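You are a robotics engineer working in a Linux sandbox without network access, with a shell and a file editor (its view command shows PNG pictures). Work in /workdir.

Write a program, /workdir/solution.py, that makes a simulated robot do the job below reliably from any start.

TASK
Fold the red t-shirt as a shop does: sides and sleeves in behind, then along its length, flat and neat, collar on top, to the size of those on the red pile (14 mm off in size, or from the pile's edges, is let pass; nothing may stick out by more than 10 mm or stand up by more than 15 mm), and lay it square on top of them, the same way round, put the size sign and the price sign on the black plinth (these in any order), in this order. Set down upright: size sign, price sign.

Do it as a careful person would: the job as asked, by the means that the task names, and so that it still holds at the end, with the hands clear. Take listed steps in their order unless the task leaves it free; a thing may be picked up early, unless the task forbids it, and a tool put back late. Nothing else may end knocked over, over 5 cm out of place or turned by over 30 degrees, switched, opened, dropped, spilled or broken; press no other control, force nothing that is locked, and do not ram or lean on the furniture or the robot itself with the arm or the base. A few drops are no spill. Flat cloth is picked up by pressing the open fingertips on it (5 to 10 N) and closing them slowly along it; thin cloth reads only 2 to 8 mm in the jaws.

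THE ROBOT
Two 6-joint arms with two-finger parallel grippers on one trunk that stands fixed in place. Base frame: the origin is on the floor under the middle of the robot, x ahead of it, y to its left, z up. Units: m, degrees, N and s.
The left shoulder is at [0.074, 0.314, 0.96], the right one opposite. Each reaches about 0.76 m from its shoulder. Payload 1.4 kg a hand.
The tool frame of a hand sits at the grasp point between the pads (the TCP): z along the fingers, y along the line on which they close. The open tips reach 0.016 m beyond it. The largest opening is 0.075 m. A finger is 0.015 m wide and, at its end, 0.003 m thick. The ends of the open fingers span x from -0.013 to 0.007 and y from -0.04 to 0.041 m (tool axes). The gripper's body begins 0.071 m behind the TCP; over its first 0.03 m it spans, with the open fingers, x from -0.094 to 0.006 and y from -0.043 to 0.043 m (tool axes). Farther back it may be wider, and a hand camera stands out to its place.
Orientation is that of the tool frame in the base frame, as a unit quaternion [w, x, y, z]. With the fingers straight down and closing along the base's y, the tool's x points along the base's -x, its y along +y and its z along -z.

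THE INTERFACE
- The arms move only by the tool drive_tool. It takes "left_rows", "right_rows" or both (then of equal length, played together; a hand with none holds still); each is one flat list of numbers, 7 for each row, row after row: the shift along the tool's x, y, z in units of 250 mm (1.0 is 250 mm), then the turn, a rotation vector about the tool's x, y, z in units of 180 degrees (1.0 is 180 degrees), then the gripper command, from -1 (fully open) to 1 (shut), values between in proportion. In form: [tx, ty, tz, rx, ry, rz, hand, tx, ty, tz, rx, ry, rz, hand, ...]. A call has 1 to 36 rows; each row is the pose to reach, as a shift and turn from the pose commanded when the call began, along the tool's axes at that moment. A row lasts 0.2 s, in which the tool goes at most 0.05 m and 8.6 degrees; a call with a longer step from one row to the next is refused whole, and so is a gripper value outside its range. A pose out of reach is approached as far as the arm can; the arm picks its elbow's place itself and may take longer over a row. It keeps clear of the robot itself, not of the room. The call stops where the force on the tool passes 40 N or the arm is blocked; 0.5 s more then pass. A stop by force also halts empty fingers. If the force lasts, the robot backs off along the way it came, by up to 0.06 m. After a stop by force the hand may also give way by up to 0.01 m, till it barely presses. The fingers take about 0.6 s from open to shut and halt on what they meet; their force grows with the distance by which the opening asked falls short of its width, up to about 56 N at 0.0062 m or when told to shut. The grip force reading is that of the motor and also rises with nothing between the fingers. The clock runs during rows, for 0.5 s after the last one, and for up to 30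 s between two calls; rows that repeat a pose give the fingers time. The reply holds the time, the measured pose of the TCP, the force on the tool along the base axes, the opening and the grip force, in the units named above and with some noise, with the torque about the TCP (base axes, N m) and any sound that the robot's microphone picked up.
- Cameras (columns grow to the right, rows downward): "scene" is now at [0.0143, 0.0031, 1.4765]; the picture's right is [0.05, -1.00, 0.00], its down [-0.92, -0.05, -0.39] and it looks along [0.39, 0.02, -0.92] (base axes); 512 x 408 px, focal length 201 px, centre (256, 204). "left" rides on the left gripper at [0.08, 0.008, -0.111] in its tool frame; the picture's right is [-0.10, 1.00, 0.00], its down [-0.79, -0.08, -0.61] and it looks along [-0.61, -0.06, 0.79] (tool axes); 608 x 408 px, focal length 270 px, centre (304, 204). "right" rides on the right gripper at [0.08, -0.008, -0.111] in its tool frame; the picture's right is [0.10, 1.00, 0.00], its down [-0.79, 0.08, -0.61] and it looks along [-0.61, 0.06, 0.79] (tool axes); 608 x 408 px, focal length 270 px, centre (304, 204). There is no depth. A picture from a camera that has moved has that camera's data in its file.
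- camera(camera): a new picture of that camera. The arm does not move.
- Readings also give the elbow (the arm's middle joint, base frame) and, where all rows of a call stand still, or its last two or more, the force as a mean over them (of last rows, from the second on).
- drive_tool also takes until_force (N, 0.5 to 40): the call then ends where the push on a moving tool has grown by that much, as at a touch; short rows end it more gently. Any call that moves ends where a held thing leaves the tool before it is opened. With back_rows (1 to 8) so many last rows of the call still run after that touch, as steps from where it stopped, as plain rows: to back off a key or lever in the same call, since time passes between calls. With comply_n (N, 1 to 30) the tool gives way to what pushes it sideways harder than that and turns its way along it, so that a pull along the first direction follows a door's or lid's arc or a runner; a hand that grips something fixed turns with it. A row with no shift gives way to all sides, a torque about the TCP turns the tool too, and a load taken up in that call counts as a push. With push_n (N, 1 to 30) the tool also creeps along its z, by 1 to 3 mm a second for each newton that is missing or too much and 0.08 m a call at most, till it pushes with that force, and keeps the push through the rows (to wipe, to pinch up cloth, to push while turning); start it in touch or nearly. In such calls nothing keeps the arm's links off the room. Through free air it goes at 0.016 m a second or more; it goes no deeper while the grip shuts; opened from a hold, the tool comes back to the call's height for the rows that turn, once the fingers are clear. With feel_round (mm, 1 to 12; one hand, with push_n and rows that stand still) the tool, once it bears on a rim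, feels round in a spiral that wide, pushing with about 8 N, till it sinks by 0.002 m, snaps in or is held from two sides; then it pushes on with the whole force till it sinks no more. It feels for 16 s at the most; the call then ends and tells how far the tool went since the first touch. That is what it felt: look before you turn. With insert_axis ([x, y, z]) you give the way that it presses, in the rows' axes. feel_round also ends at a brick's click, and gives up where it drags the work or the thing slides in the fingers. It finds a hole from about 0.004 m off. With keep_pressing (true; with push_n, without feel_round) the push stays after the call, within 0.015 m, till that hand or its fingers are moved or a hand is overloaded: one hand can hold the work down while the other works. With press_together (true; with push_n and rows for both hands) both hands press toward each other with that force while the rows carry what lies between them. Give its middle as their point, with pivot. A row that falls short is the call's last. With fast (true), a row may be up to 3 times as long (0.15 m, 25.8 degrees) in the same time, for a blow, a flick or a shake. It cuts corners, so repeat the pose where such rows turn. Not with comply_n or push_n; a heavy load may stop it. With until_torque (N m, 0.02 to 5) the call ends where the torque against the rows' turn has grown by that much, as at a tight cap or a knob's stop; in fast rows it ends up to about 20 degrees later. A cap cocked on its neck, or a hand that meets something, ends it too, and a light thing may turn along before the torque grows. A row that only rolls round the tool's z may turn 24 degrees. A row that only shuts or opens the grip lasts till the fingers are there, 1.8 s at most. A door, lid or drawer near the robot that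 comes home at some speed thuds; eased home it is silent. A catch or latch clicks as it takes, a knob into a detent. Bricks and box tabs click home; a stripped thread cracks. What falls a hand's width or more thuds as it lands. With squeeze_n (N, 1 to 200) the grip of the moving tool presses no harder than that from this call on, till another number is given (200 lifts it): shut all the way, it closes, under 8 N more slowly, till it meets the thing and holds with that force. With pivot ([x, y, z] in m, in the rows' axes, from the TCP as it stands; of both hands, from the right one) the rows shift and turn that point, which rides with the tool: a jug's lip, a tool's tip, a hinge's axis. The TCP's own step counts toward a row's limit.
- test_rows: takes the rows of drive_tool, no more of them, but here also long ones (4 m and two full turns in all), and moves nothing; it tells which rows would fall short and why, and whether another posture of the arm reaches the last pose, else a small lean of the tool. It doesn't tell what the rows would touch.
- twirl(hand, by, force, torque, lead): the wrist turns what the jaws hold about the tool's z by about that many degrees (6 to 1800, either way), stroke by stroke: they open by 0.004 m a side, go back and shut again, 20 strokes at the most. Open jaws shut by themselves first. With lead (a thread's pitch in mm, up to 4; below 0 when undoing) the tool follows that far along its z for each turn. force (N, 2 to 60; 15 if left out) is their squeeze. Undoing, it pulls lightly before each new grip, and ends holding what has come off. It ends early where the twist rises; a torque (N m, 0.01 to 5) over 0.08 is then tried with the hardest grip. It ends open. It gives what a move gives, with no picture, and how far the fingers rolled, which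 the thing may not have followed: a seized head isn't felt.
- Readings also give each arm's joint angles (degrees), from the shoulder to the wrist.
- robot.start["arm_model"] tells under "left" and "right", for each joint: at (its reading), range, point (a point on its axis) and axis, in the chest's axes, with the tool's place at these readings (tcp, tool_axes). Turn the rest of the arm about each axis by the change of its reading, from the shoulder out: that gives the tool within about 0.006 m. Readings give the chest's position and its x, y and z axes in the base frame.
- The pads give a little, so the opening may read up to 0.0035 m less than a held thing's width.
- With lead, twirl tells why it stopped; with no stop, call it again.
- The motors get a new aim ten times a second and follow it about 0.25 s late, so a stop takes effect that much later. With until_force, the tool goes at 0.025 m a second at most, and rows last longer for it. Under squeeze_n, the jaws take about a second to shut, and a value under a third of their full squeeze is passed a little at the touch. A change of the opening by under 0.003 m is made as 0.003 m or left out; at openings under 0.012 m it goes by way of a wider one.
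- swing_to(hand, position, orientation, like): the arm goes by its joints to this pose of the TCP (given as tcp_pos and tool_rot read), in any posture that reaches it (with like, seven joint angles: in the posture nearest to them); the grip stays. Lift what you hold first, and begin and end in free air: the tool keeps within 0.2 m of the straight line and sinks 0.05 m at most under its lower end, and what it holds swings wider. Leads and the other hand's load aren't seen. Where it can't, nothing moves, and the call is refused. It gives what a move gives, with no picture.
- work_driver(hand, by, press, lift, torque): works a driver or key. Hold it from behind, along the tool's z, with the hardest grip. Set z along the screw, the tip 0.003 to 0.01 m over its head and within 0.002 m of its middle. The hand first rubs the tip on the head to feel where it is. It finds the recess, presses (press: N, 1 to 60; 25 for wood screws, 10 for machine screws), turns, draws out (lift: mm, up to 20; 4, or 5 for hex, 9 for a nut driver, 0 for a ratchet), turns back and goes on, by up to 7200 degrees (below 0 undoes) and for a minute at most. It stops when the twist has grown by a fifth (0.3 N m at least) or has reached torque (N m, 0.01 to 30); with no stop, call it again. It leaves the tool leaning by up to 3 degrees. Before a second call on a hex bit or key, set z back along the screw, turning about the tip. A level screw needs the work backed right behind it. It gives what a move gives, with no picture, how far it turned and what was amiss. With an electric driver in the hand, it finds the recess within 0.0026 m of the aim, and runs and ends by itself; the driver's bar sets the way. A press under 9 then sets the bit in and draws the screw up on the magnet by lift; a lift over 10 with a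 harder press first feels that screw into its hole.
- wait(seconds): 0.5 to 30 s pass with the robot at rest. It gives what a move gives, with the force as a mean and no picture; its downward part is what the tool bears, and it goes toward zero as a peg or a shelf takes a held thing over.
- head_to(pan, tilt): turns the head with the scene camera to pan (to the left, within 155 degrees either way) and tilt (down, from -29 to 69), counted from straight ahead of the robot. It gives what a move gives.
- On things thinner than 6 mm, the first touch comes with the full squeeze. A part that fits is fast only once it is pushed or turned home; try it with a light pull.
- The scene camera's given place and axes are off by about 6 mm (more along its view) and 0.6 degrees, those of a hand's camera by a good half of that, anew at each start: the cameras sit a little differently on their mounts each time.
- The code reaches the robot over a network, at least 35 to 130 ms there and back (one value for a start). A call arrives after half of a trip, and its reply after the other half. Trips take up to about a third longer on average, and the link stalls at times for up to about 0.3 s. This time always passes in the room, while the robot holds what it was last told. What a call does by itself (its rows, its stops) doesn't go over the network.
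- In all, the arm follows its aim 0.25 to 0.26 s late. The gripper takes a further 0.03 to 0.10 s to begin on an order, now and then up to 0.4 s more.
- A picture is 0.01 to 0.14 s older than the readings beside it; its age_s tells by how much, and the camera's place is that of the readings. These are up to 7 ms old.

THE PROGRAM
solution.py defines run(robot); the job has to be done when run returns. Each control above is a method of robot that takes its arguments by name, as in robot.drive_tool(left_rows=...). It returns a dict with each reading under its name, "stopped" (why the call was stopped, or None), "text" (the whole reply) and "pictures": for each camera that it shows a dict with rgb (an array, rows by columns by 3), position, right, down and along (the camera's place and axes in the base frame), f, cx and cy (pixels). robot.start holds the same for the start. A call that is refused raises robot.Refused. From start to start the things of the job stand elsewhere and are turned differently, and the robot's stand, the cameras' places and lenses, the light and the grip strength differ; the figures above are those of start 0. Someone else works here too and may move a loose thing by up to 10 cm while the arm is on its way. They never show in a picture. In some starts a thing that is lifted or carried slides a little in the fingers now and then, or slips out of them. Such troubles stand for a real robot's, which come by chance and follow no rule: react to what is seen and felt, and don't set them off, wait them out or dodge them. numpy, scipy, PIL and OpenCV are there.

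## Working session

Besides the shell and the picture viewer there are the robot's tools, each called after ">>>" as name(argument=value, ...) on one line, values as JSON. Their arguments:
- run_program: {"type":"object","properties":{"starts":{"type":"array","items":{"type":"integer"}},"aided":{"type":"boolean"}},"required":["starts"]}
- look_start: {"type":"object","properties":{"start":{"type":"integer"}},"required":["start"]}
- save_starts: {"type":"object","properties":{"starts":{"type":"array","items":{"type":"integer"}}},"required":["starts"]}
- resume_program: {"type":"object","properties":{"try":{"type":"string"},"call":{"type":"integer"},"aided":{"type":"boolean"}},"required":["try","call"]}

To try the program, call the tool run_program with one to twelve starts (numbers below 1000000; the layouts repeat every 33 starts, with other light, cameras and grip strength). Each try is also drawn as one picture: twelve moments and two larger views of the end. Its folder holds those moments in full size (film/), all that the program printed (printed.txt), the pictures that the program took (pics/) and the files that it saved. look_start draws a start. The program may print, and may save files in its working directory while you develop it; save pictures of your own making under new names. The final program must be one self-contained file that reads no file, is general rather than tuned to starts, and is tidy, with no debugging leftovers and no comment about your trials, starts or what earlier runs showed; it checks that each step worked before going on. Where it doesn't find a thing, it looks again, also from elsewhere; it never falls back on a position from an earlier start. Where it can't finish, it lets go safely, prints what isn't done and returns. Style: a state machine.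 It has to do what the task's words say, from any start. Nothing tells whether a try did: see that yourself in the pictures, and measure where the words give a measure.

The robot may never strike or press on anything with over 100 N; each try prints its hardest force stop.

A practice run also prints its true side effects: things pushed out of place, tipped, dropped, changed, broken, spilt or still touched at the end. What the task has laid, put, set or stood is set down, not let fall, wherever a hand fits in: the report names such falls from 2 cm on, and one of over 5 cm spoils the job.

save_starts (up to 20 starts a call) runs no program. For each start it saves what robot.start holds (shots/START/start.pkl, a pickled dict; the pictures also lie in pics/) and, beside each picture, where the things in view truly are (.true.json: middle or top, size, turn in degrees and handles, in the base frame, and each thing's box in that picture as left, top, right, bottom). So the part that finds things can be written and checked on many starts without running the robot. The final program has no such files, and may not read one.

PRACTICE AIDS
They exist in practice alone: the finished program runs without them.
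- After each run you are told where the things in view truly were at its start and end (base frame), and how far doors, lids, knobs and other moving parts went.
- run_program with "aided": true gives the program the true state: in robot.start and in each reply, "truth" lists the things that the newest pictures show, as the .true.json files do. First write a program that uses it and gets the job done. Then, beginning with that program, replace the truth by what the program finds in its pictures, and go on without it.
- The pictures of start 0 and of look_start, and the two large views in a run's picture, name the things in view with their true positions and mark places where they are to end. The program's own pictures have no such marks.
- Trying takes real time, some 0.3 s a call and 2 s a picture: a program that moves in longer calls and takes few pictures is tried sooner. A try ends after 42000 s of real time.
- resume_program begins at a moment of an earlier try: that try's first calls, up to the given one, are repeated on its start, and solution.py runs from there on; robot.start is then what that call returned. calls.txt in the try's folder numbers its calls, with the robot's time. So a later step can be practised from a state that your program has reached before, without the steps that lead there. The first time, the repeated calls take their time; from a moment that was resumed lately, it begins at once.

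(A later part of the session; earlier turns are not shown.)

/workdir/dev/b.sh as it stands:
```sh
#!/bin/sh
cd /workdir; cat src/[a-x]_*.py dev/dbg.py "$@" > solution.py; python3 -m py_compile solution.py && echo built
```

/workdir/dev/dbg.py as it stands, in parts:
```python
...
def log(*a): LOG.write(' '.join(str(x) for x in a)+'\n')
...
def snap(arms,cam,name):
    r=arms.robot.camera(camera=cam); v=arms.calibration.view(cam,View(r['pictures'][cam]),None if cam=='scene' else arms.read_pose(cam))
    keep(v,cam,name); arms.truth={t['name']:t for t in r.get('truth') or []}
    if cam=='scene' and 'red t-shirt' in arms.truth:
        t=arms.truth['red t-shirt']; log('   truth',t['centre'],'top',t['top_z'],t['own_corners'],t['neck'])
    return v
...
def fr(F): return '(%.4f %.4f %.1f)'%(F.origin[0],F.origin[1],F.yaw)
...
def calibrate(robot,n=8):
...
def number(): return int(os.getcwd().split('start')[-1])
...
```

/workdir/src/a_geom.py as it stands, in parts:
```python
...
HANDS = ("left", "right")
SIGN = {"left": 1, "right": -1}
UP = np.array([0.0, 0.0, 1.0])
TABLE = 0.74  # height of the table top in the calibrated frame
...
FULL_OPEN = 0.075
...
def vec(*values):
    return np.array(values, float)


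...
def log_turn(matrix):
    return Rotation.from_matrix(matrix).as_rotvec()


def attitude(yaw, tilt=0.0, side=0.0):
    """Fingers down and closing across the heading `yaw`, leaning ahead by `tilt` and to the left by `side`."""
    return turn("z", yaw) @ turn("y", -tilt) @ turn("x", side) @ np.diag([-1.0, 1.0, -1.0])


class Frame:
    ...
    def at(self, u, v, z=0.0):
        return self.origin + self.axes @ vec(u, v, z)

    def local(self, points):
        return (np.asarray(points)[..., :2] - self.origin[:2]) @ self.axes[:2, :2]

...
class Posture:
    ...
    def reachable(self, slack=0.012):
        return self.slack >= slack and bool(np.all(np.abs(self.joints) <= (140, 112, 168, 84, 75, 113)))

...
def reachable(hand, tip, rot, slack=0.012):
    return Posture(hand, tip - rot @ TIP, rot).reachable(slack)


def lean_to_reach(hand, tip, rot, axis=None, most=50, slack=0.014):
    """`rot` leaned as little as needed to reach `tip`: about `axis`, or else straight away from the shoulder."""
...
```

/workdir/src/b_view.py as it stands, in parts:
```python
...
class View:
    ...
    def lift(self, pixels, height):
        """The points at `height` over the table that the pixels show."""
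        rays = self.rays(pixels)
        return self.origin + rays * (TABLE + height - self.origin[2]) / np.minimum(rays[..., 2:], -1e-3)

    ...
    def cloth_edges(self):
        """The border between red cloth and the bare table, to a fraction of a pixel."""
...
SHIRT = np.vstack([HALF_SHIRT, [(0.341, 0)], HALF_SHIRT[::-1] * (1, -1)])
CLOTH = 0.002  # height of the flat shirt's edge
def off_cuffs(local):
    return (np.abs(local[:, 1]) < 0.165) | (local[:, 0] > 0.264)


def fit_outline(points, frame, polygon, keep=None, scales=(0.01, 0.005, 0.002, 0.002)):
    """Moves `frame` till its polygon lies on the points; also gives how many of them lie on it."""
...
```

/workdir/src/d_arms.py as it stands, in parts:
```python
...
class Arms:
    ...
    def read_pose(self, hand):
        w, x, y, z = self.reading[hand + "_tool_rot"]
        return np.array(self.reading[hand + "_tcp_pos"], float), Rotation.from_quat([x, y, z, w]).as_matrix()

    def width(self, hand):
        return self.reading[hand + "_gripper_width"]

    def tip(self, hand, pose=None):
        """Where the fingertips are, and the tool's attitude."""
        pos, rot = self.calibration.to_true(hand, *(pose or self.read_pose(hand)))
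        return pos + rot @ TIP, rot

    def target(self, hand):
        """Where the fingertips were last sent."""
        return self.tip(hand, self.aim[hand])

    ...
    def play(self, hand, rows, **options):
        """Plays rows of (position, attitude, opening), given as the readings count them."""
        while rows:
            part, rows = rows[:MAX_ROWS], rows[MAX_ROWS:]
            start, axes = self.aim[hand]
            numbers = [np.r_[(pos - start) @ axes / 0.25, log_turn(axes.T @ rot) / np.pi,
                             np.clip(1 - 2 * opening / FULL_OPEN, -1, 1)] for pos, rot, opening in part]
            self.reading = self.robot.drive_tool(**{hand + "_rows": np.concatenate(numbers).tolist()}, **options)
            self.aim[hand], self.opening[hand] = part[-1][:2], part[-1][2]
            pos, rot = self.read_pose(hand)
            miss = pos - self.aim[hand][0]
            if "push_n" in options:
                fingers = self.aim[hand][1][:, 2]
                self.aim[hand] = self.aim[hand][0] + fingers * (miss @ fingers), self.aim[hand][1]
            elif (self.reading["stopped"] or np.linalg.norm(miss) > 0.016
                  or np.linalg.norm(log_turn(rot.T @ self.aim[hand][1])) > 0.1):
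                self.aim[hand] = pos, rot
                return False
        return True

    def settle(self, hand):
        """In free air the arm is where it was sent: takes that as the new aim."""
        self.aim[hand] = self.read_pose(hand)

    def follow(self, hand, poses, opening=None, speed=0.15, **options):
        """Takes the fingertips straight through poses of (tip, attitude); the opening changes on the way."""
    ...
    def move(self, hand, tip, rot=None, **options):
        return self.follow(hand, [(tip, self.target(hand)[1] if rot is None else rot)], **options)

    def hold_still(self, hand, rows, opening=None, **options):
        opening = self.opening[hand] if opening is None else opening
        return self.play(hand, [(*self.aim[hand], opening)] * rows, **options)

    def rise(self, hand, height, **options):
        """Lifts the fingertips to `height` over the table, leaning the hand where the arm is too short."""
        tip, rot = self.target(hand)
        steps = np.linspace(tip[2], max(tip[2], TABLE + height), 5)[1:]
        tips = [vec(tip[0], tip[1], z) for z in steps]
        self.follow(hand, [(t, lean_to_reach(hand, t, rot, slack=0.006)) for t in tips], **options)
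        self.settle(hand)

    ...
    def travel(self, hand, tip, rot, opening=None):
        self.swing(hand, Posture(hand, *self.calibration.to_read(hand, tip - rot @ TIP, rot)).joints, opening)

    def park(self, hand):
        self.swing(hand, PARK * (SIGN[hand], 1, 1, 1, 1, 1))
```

View /workdir/dev/m.png

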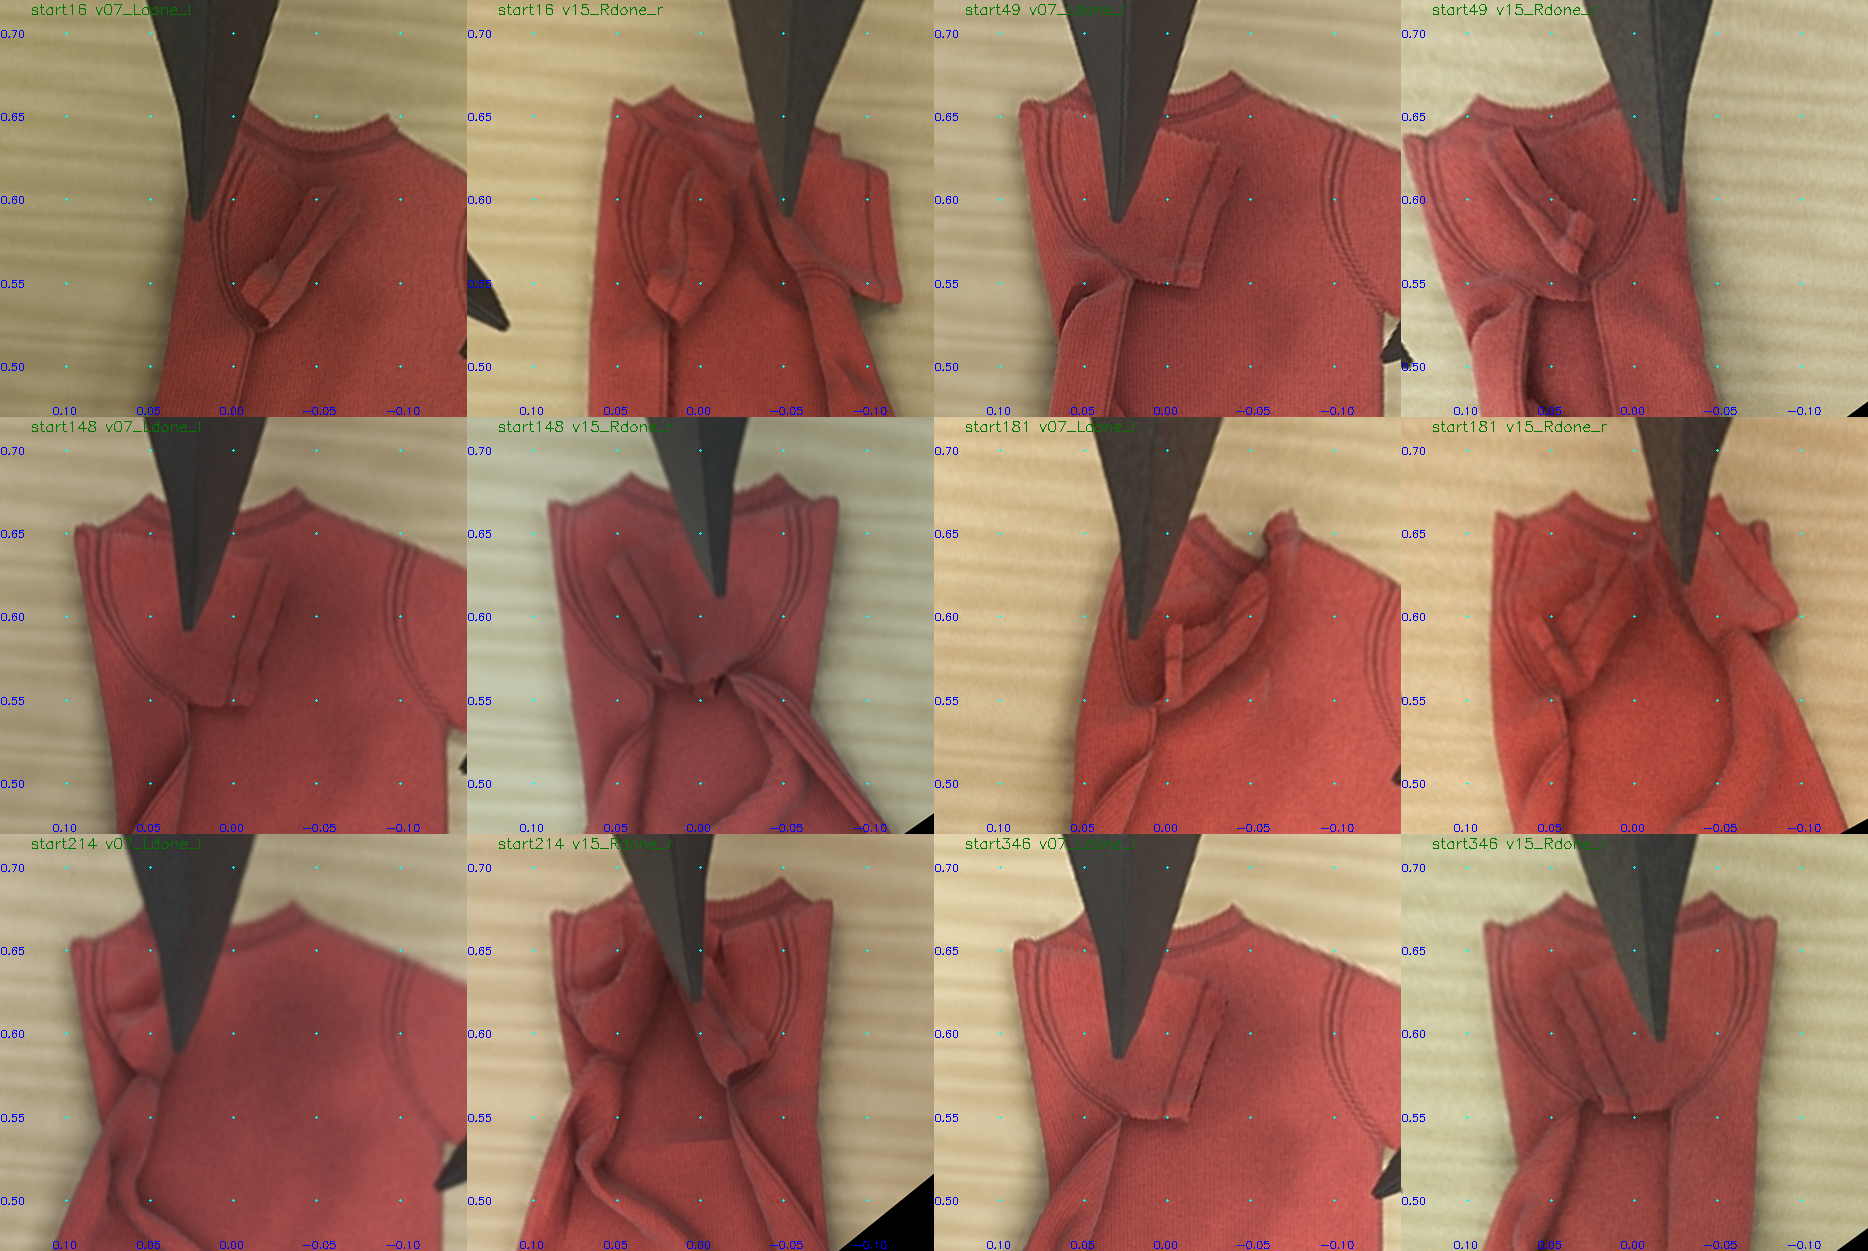

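```bash
cd /workdir; python3 - <<'EOF'
p='src/d_arms.py'; t=open(p).read()
old=t[t.index("            pos, rot = self.read_pose(hand)\n            miss"):t.index("    def settle")]
new='''            if self.reading["stopped"] or not self.arrived(hand):
                self.aim[hand] = self.read_pose(hand)
                return False
        return True

    def arrived(self, hand):
        """Whether the hand is near its aim, after some time to catch up."""
        for _ in range(3):
            (pos, rot), (aim, axes) = self.read_pose(hand), self.aim[hand]
            if np.linalg.norm(pos - aim) < 0.02 and np.linalg.norm(log_turn(rot.T @ axes)) < 0.12:
                return True
            self.reading = self.robot.wait(seconds=0.5)
        return False

'''
t=t.replace(old,new).replace("rot, slack=0.006)","rot, slack=0.013)")
t=t.replace('''    def hold_still(''','''    def trim(self, hand, tip, within=0.0015, **options):
        """Takes out what the soft joints fall short of `tip`."""
        for _ in range(3):
            miss = tip - self.tip(hand)[0]
            if np.linalg.norm(miss) < within:
                break
            self.move(hand, self.target(hand)[0] + np.clip(miss, -0.006, 0.006), **options)

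    def hold_still(''')
open(p,'w').write(t)
EOF
cat > dev/e6.py <<'EOF'

def pinch(arms,hand,point,rot,opening,shift=0.0,depth=0.007):
    arms.travel(hand,point+UP*0.05,rot,opening)
    arms.move(hand,point+UP*0.008,rot,speed=0.08)
    arms.move(hand,point-UP*depth,rot,speed=0.03)
    pos,r=arms.aim[hand]
    rows=[(pos+r[:,1]*shift*min(f*1.2,1),r,opening*(1-f)) for f in (0.18,0.36,0.54,0.7,1,1)]
    arms.play(hand,rows)
    return arms.width(hand)

def refit(arms,shirt,hand,name,v=None):
    v=v or snap(arms,'scene',name); s=SIGN[hand]
    pts=v.lift(v.cloth_edges(),CLOTH)
    keep=(lambda l: off_cuffs(l)&((l[:,1]<0.05)|(l[:,0]<0.004))) if s>0 else (lambda l: (l[:,0]<0.004)|((l[:,0]>0.33)&(np.abs(l[:,1])<0.05))|((l[:,1]<-0.12)&(l[:,0]<0.15)))
    f,n=fit_outline(pts,shirt,SHIRT,keep,scales=(0.005,0.002,0.002))
    log('  refit',fr(f),n,'of',len(pts)); return f

def profile(arms,shirt,name,cam='scene'):
    v=snap(arms,cam,name); l=shirt.local(v.lift(v.cloth_edges(),0.005)); out=[]
    for s in (1,-1):
        row=[]
        for u in (0.02,0.07,0.12,0.17,0.22,0.27,0.31):
            m=(np.abs(l[:,0]-u)<0.012)&(l[:,1]*s>0.04)&(l[:,1]*s<0.16)
            row.append(np.median(l[m,1]*s)*1000 if m.sum()>2 else np.nan)
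        out.append(row)
    out=np.array(out); f=lambda r:' '.join('%4.0f'%x for x in r)
    log('  PROF %-14s'%name,'L',f(out[0]),'| R',f(out[1]),'| W',f(out.sum(0)))

LOW,TOP=vec(0.191,0.170),vec(0.265,0.214)
def side(arms,shirt,hand,name,f=0.3,opening=0.03,cyaw=30.7,eyaw=-30.7,zend=0.018,arc=0.9,mid=0.0,steps=((0,0),)):
    log(name,{k:v for k,v in locals().items() if isinstance(v,(float,int,str,tuple))})
    s=SIGN[hand]; vf=0.0815
    n=vec(-np.sin(np.radians(cyaw)),np.cos(np.radians(cyaw)))
    outer=LOW+(TOP-LOW)*f+n*0.004; c=outer-n*opening/2
    p=shirt.at(c[0],s*c[1])
    least=lambda q,y: next(t for t in range(0,55) if reachable(hand,q,attitude(y,t),0.016))
    t0=least(p+UP*0.03,shirt.yaw+s*cyaw)
    w=pinch(arms,hand,p,attitude(shirt.yaw+s*cyaw,t0),opening,shift=-s*opening/2)
    if w<0.001:
        arms.rise(hand,0.05); arms.park(hand); snap(arms,'scene',name+'fail'); return shirt
    shirt=refit(arms,shirt,hand,name+'pinch')
    g=shirt.local(arms.tip(hand)[0])*(1,s); log('  g',g)
    R=g[1]-vf; A=np.linspace(0,1,13)[1:]; du,dv=np.array(steps[0])/1000
    path=[(shirt.at(g[0]+du*a+mid*np.sin(a*np.pi),s*(vf+R*np.cos(a*np.pi)+dv*a),arc*R*np.sin(a*np.pi)+zend*a),shirt.yaw+s*(cyaw+(eyaw-cyaw)*(1-np.cos(a*np.pi))/2)) for a in A]
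    tl=np.maximum.accumulate([max(t0,least(*q)) for q in path]); tl[-1]+=3
    poses=[(q,attitude(y,t)) for (q,y),t in zip(path,tl)]
    arms.follow(hand,poses,speed=0.1); r=poses[-1][1]
    for i,(du,dv) in enumerate(steps):
        q=shirt.at(g[0]+du/1000,s*(vf-R+dv/1000),zend)
        if i: r=lean_to_reach(hand,q,r,r[:,1]); arms.move(hand,q,r,speed=0.05)
        d=(shirt.local(arms.tip(hand)[0])*(1,s)-(g[0],vf-R))*1000
        profile(arms,shirt,name+'_%d_%d'%tuple(d.round()))
    q0=vec(q[0],q[1],TABLE+(0.012 if s>0 else 0.015)); q1=q0-s*r[:,1]*0.055
    arms.move(hand,q0,r,opening=0.03); arms.trim(hand,q0); q0=arms.target(hand)[0]; q1[2]=q0[2]
    arms.move(hand,q1,lean_to_reach(hand,q1,r,r[:,1]),speed=0.06)
    arms.rise(hand,0.08)
    arms.travel(hand,shirt.at(0.13,0,0.17),attitude(shirt.yaw-s*30,8),FULL_OPEN); snap(arms,hand,name+'done')
    arms.park(hand); profile(arms,shirt,name+'done')
    return shirt

A=((0,0),(0,-20),(0,0),(10,0),(10,10))
B=((-10,0),(0,0),(10,0),(20,0))
C=((-10,-25),(5,-25),(5,0),(5,15))
D=((-20,-10),(0,-10),(10,-10),(10,10))
VAR=[dict(steps=A),dict(steps=B),dict(steps=C),dict(steps=D),
     dict(steps=A,mid=-0.02),dict(steps=B,zend=0.035),dict(steps=C,zend=0.035),dict(steps=A,arc=1.1),
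     dict(steps=A,f=0.15),dict(steps=C,f=0.5),dict(steps=A,arc=0.5),dict(steps=((10,0),(10,-20),(10,5)),mid=-0.025)]
def run(robot):
    k=number()//33
    arms,shirt=calibrate(robot)
    profile(arms,shirt,'cal')
    try:
        for hand in HANDS: shirt=side(arms,shirt,hand,hand[0].upper(),**VAR[k%12])
    except Exception as e:
        import traceback; log(traceback.format_exc())
EOF
dev/b.sh dev/e6.py
```

```text
built
```

>>> run_program(starts=[16,49,82,115,148,181,214,247,280,313,346,379], aided=true)

```text
start 16: the program ran to its end; ended at 125 s after 89 calls; force stops 0; side effects: none; picture: runs/010_start16/film.png
truly, at the start (base frame, m): red t-shirt middle [0.521, 0.005, 0.742], its own corners (two of the hem, then the upper outer ends) [[0.341, -0.134, 0.742], [0.336, 0.136, 0.745], [0.604, 0.216, 0.743], [0.613, -0.202, 0.743]], the middle of its top edge [0.681, 0.008, 0.742], 100% lying open; size sign middle [0.439, 0.212, 0.761], turned 163.0 degrees; black plinth top [0.415, -0.34, 0.755], turned -90.0 degrees; price sign middle [0.411, 0.391, 0.761], turned -156.0 degrees
truly, at the end (base frame, m): red t-shirt middle [0.522, 0.004, 0.747], its own corners (two of the hem, then the upper outer ends) [[0.382, -0.124, 0.742], [0.374, 0.128, 0.746], [0.602, -0.053, 0.75], [0.609, 0.054, 0.763]], the middle of its top edge [0.677, 0.006, 0.742], 59% lying open; size sign middle [0.439, 0.212, 0.761], turned 163.0 degrees; black plinth top [0.415, -0.34, 0.755], turned -90.0 degrees; price sign middle [0.411, 0.391, 0.761], turned -156.0 degrees

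start 49: the program ran to its end; ended at 123 s after 86 calls; force stops 0; side effects: none; picture: runs/010_start49/film.png
truly, at the start (base frame, m): red t-shirt middle [0.521, 0.005, 0.742], its own corners (two of the hem, then the upper outer ends) [[0.341, -0.134, 0.742], [0.336, 0.136, 0.745], [0.604, 0.216, 0.743], [0.613, -0.202, 0.743]], the middle of its top edge [0.681, 0.008, 0.742], 100% lying open; size sign middle [0.439, 0.212, 0.761], turned 163.0 degrees; black plinth top [0.415, -0.34, 0.755], turned -90.0 degrees; price sign middle [0.411, 0.391, 0.761], turned -156.0 degrees
truly, at the end (base frame, m): red t-shirt middle [0.525, 0.006, 0.748], its own corners (two of the hem, then the upper outer ends) [[0.35, 0.006, 0.747], [0.358, 0.029, 0.746], [0.624, -0.035, 0.748], [0.629, 0.044, 0.761]], the middle of its top edge [0.678, 0.003, 0.742], 49% lying open; size sign middle [0.439, 0.212, 0.761], turned 163.0 degrees; black plinth top [0.415, -0.34, 0.755], turned -90.0 degrees; price sign middle [0.411, 0.391, 0.761], turned -156.0 degrees

start 82: the program ran to its end; ended at 126 s after 85 calls; force stops 0; side effects: none; picture: runs/010_start82/film.png
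truly, at the start (base frame, m): red t-shirt middle [0.521, 0.005, 0.742], its own corners (two of the hem, then the upper outer ends) [[0.341, -0.133, 0.742], [0.336, 0.136, 0.745], [0.604, 0.216, 0.743], [0.613, -0.202, 0.743]], the middle of its top edge [0.681, 0.008, 0.742], 100% lying open; size sign middle [0.439, 0.212, 0.761], turned 163.0 degrees; black plinth top [0.415, -0.34, 0.755], turned -90.0 degrees; price sign middle [0.41, 0.391, 0.761], turned -156.0 degrees
truly, at the end (base frame, m): red t-shirt middle [0.523, -0.008, 0.748], its own corners (two of the hem, then the upper outer ends) [[0.347, -0.035, 0.746], [0.355, 0.047, 0.746], [0.607, 0.003, 0.75], [0.609, 0.052, 0.765]], the middle of its top edge [0.683, -0.016, 0.742], 46% lying open; size sign middle [0.439, 0.212, 0.761], turned 163.0 degrees; black plinth top [0.415, -0.34, 0.755], turned -90.0 degrees; price sign middle [0.41, 0.391, 0.761], turned -156.0 degrees

start 115: the program ran to its end; ended at 122 s after 85 calls; force stops 0; side effects: none; picture: runs/010_start115/film.png
truly, at the start (base frame, m): red t-shirt middle [0.521, 0.005, 0.742], its own corners (two of the hem, then the upper outer ends) [[0.341, -0.134, 0.742], [0.336, 0.136, 0.745], [0.604, 0.216, 0.743], [0.613, -0.202, 0.743]], the middle of its top edge [0.681, 0.008, 0.742], 100% lying open; size sign middle [0.439, 0.212, 0.761], turned 163.0 degrees; black plinth top [0.415, -0.34, 0.755], turned -90.0 degrees; price sign middle [0.411, 0.391, 0.761], turned -156.0 degrees
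truly, at the end (base frame, m): red t-shirt middle [0.521, 0.005, 0.747], its own corners (two of the hem, then the upper outer ends) [[0.349, -0.04, 0.746], [0.353, 0.048, 0.746], [0.608, -0.05, 0.75], [0.607, 0.057, 0.764]], the middle of its top edge [0.679, 0.004, 0.742], 50% lying open; size sign middle [0.439, 0.212, 0.761], turned 163.0 degrees; black plinth top [0.415, -0.34, 0.755], turned -90.0 degrees; price sign middle [0.411, 0.391, 0.761], turned -156.0 degrees

start 148: the program ran to its end; ended at 131 s after 86 calls; force stops 0; side effects: none; picture: runs/010_start148/film.png
truly, at the start (base frame, m): red t-shirt middle [0.521, 0.005, 0.742], its own corners (two of the hem, then the upper outer ends) [[0.341, -0.134, 0.742], [0.336, 0.136, 0.745], [0.604, 0.216, 0.743], [0.613, -0.202, 0.743]], the middle of its top edge [0.681, 0.008, 0.742], 100% lying open; size sign middle [0.439, 0.212, 0.761], turned 163.0 degrees; black plinth top [0.415, -0.34, 0.755], turned -90.0 degrees; price sign middle [0.411, 0.391, 0.761], turned -156.0 degrees
truly, at the end (base frame, m): red t-shirt middle [0.52, 0.012, 0.748], its own corners (two of the hem, then the upper outer ends) [[0.35, -0.029, 0.746], [0.346, 0.053, 0.746], [0.61, -0.042, 0.749], [0.611, 0.045, 0.773]], the middle of its top edge [0.677, 0.013, 0.742], 48% lying open; size sign middle [0.439, 0.212, 0.761], turned 163.0 degrees; black plinth top [0.415, -0.34, 0.755], turned -90.0 degrees; price sign middle [0.411, 0.391, 0.761], turned -156.0 degrees

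start 181: the program ran to its end; ended at 123 s after 84 calls; force stops 0; side effects: none; picture: runs/010_start181/film.png
truly, at the start (base frame, m): red t-shirt middle [0.521, 0.005, 0.742], its own corners (two of the hem, then the upper outer ends) [[0.341, -0.134, 0.742], [0.336, 0.136, 0.745], [0.604, 0.216, 0.743], [0.613, -0.202, 0.743]], the middle of its top edge [0.681, 0.008, 0.742], 100% lying open; size sign middle [0.439, 0.212, 0.761], turned 163.0 degrees; black plinth top [0.415, -0.34, 0.755], turned -90.0 degrees; price sign middle [0.411, 0.391, 0.761], turned -156.0 degrees
truly, at the end (base frame, m): red t-shirt middle [0.521, 0.001, 0.748], its own corners (two of the hem, then the upper outer ends) [[0.353, 0.009, 0.746], [0.378, 0.08, 0.763], [0.573, -0.054, 0.761], [0.613, 0.05, 0.764]], the middle of its top edge [0.679, 0.002, 0.742], 47% lying open; size sign middle [0.439, 0.212, 0.761], turned 163.0 degrees; black plinth top [0.415, -0.34, 0.755], turned -90.0 degrees; price sign middle [0.411, 0.391, 0.761], turned -156.0 degrees

start 214: the program ran to its end; ended at 127 s after 84 calls; force stops 0; side effects: none; picture: runs/010_start214/film.png
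truly, at the start (base frame, m): red t-shirt middle [0.521, 0.005, 0.742], its own corners (two of the hem, then the upper outer ends) [[0.341, -0.134, 0.742], [0.336, 0.136, 0.745], [0.604, 0.216, 0.743], [0.613, -0.202, 0.743]], the middle of its top edge [0.681, 0.008, 0.742], 100% lying open; size sign middle [0.439, 0.212, 0.761], turned 163.0 degrees; black plinth top [0.415, -0.34, 0.755], turned -90.0 degrees; price sign middle [0.411, 0.391, 0.761], turned -156.0 degrees
truly, at the end (base frame, m): red t-shirt middle [0.501, 0.034, 0.749], its own corners (two of the hem, then the upper outer ends) [[0.334, -0.02, 0.748], [0.346, 0.116, 0.75], [0.569, 0.073, 0.751], [0.597, 0.068, 0.77]], the middle of its top edge [0.655, 0.058, 0.742], 47% lying open; size sign middle [0.439, 0.212, 0.761], turned 163.0 degrees; black plinth top [0.415, -0.34, 0.755], turned -90.0 degrees; price sign middle [0.411, 0.391, 0.761], turned -156.0 degrees; folded red t-shirt middle [0.602, -0.407, 0.77], turned -123.0 degrees; folded red t-shirt middle [0.6, -0.4, 0.75], turned -126.0 degrees

start 247: the program ran to its end; ended at 128 s after 87 calls; force stops 0; side effects: none; picture: runs/010_start247/film.png
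truly, at the start (base frame, m): red t-shirt middle [0.521, 0.005, 0.742], its own corners (two of the hem, then the upper outer ends) [[0.341, -0.133, 0.742], [0.336, 0.136, 0.745], [0.604, 0.216, 0.743], [0.613, -0.202, 0.743]], the middle of its top edge [0.681, 0.008, 0.742], 100% lying open; size sign middle [0.439, 0.212, 0.761], turned 163.0 degrees; black plinth top [0.415, -0.34, 0.755], turned -90.0 degrees; price sign middle [0.41, 0.391, 0.761], turned -156.0 degrees
truly, at the end (base frame, m): red t-shirt middle [0.52, 0.008, 0.748], its own corners (two of the hem, then the upper outer ends) [[0.349, -0.071, 0.748], [0.371, 0.128, 0.745], [0.6, -0.05, 0.751], [0.599, 0.065, 0.768]], the middle of its top edge [0.676, 0.009, 0.742], 55% lying open; size sign middle [0.439, 0.212, 0.761], turned 163.0 degrees; black plinth top [0.415, -0.34, 0.755], turned -90.0 degrees; price sign middle [0.41, 0.391, 0.761], turned -156.0 degrees

start 280: the program ran to its end; ended at 130 s after 88 calls; force stops 0; side effects: none; picture: runs/010_start280/film.png
truly, at the start (base frame, m): red t-shirt middle [0.521, 0.005, 0.742], its own corners (two of the hem, then the upper outer ends) [[0.341, -0.134, 0.742], [0.336, 0.136, 0.745], [0.604, 0.216, 0.743], [0.613, -0.202, 0.743]], the middle of its top edge [0.681, 0.008, 0.742], 100% lying open; size sign middle [0.439, 0.212, 0.761], turned 163.0 degrees; black plinth top [0.415, -0.34, 0.755], turned -90.0 degrees; price sign middle [0.411, 0.391, 0.761], turned -156.0 degrees
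truly, at the end (base frame, m): red t-shirt middle [0.523, 0.004, 0.748], its own corners (two of the hem, then the upper outer ends) [[0.387, -0.12, 0.742], [0.379, 0.12, 0.746], [0.6, -0.052, 0.752], [0.618, 0.001, 0.767]], the middle of its top edge [0.678, 0.005, 0.742], 56% lying open; size sign middle [0.439, 0.212, 0.761], turned 163.0 degrees; black plinth top [0.415, -0.34, 0.755], turned -90.0 degrees; price sign middle [0.411, 0.391, 0.761], turned -156.0 degrees

start 313: the program ran to its end; ended at 127 s after 82 calls; force stops 0; side effects: none; picture: runs/010_start313/film.png
truly, at the start (base frame, m): red t-shirt middle [0.521, 0.005, 0.742], its own corners (two of the hem, then the upper outer ends) [[0.341, -0.134, 0.742], [0.336, 0.136, 0.745], [0.604, 0.216, 0.743], [0.613, -0.202, 0.743]], the middle of its top edge [0.681, 0.008, 0.742], 100% lying open; size sign middle [0.439, 0.212, 0.761], turned 163.0 degrees; black plinth top [0.415, -0.34, 0.755], turned -90.0 degrees; price sign middle [0.411, 0.391, 0.761], turned -156.0 degrees
truly, at the end (base frame, m): red t-shirt middle [0.523, 0.004, 0.748], its own corners (two of the hem, then the upper outer ends) [[0.342, -0.018, 0.748], [0.349, 0.036, 0.746], [0.609, -0.009, 0.759], [0.6, 0.068, 0.766]], the middle of its top edge [0.682, 0.006, 0.742], 46% lying open; size sign middle [0.439, 0.212, 0.761], turned 163.0 degrees; black plinth top [0.415, -0.34, 0.755], turned -90.0 degrees; price sign middle [0.411, 0.391, 0.761], turned -156.0 degrees

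start 346: the program ran to its end; ended at 123 s after 87 calls; force stops 0; side effects: none; picture: runs/010_start346/film.png
truly, at the start (base frame, m): red t-shirt middle [0.521, 0.005, 0.742], its own corners (two of the hem, then the upper outer ends) [[0.341, -0.134, 0.742], [0.336, 0.136, 0.745], [0.604, 0.216, 0.743], [0.613, -0.202, 0.743]], the middle of its top edge [0.681, 0.008, 0.742], 100% lying open; size sign middle [0.439, 0.212, 0.761], turned 163.0 degrees; black plinth top [0.415, -0.34, 0.755], turned -90.0 degrees; price sign middle [0.411, 0.391, 0.761], turned -156.0 degrees
truly, at the end (base frame, m): red t-shirt middle [0.519, 0.004, 0.748], its own corners (two of the hem, then the upper outer ends) [[0.345, -0.035, 0.747], [0.346, 0.051, 0.746], [0.594, -0.042, 0.759], [0.603, 0.063, 0.763]], the middle of its top edge [0.679, 0.005, 0.742], 49% lying open; size sign middle [0.439, 0.212, 0.761], turned 163.0 degrees; black plinth top [0.415, -0.34, 0.755], turned -90.0 degrees; price sign middle [0.411, 0.391, 0.761], turned -156.0 degrees

start 379: the program ran to its end; ended at 126 s after 83 calls; force stops 0; side effects: none; picture: runs/010_start379/film.png
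truly, at the start (base frame, m): red t-shirt middle [0.521, 0.005, 0.742], its own corners (two of the hem, then the upper outer ends) [[0.341, -0.134, 0.742], [0.336, 0.136, 0.745], [0.604, 0.216, 0.743], [0.613, -0.202, 0.743]], the middle of its top edge [0.681, 0.008, 0.742], 100% lying open; size sign middle [0.439, 0.212, 0.761], turned 163.0 degrees; black plinth top [0.415, -0.34, 0.755], turned -90.0 degrees; price sign middle [0.411, 0.391, 0.761], turned -156.0 degrees
truly, at the end (base frame, m): red t-shirt middle [0.522, 0.006, 0.749], its own corners (two of the hem, then the upper outer ends) [[0.351, -0.02, 0.745], [0.353, 0.041, 0.746], [0.631, -0.035, 0.748], [0.624, 0.027, 0.776]], the middle of its top edge [0.675, 0.009, 0.742], 45% lying open; size sign middle [0.439, 0.212, 0.761], turned 163.0 degrees; black plinth top [0.415, -0.34, 0.755], turned -90.0 degrees; price sign middle [0.411, 0.391, 0.761], turned -156.0 degrees
```

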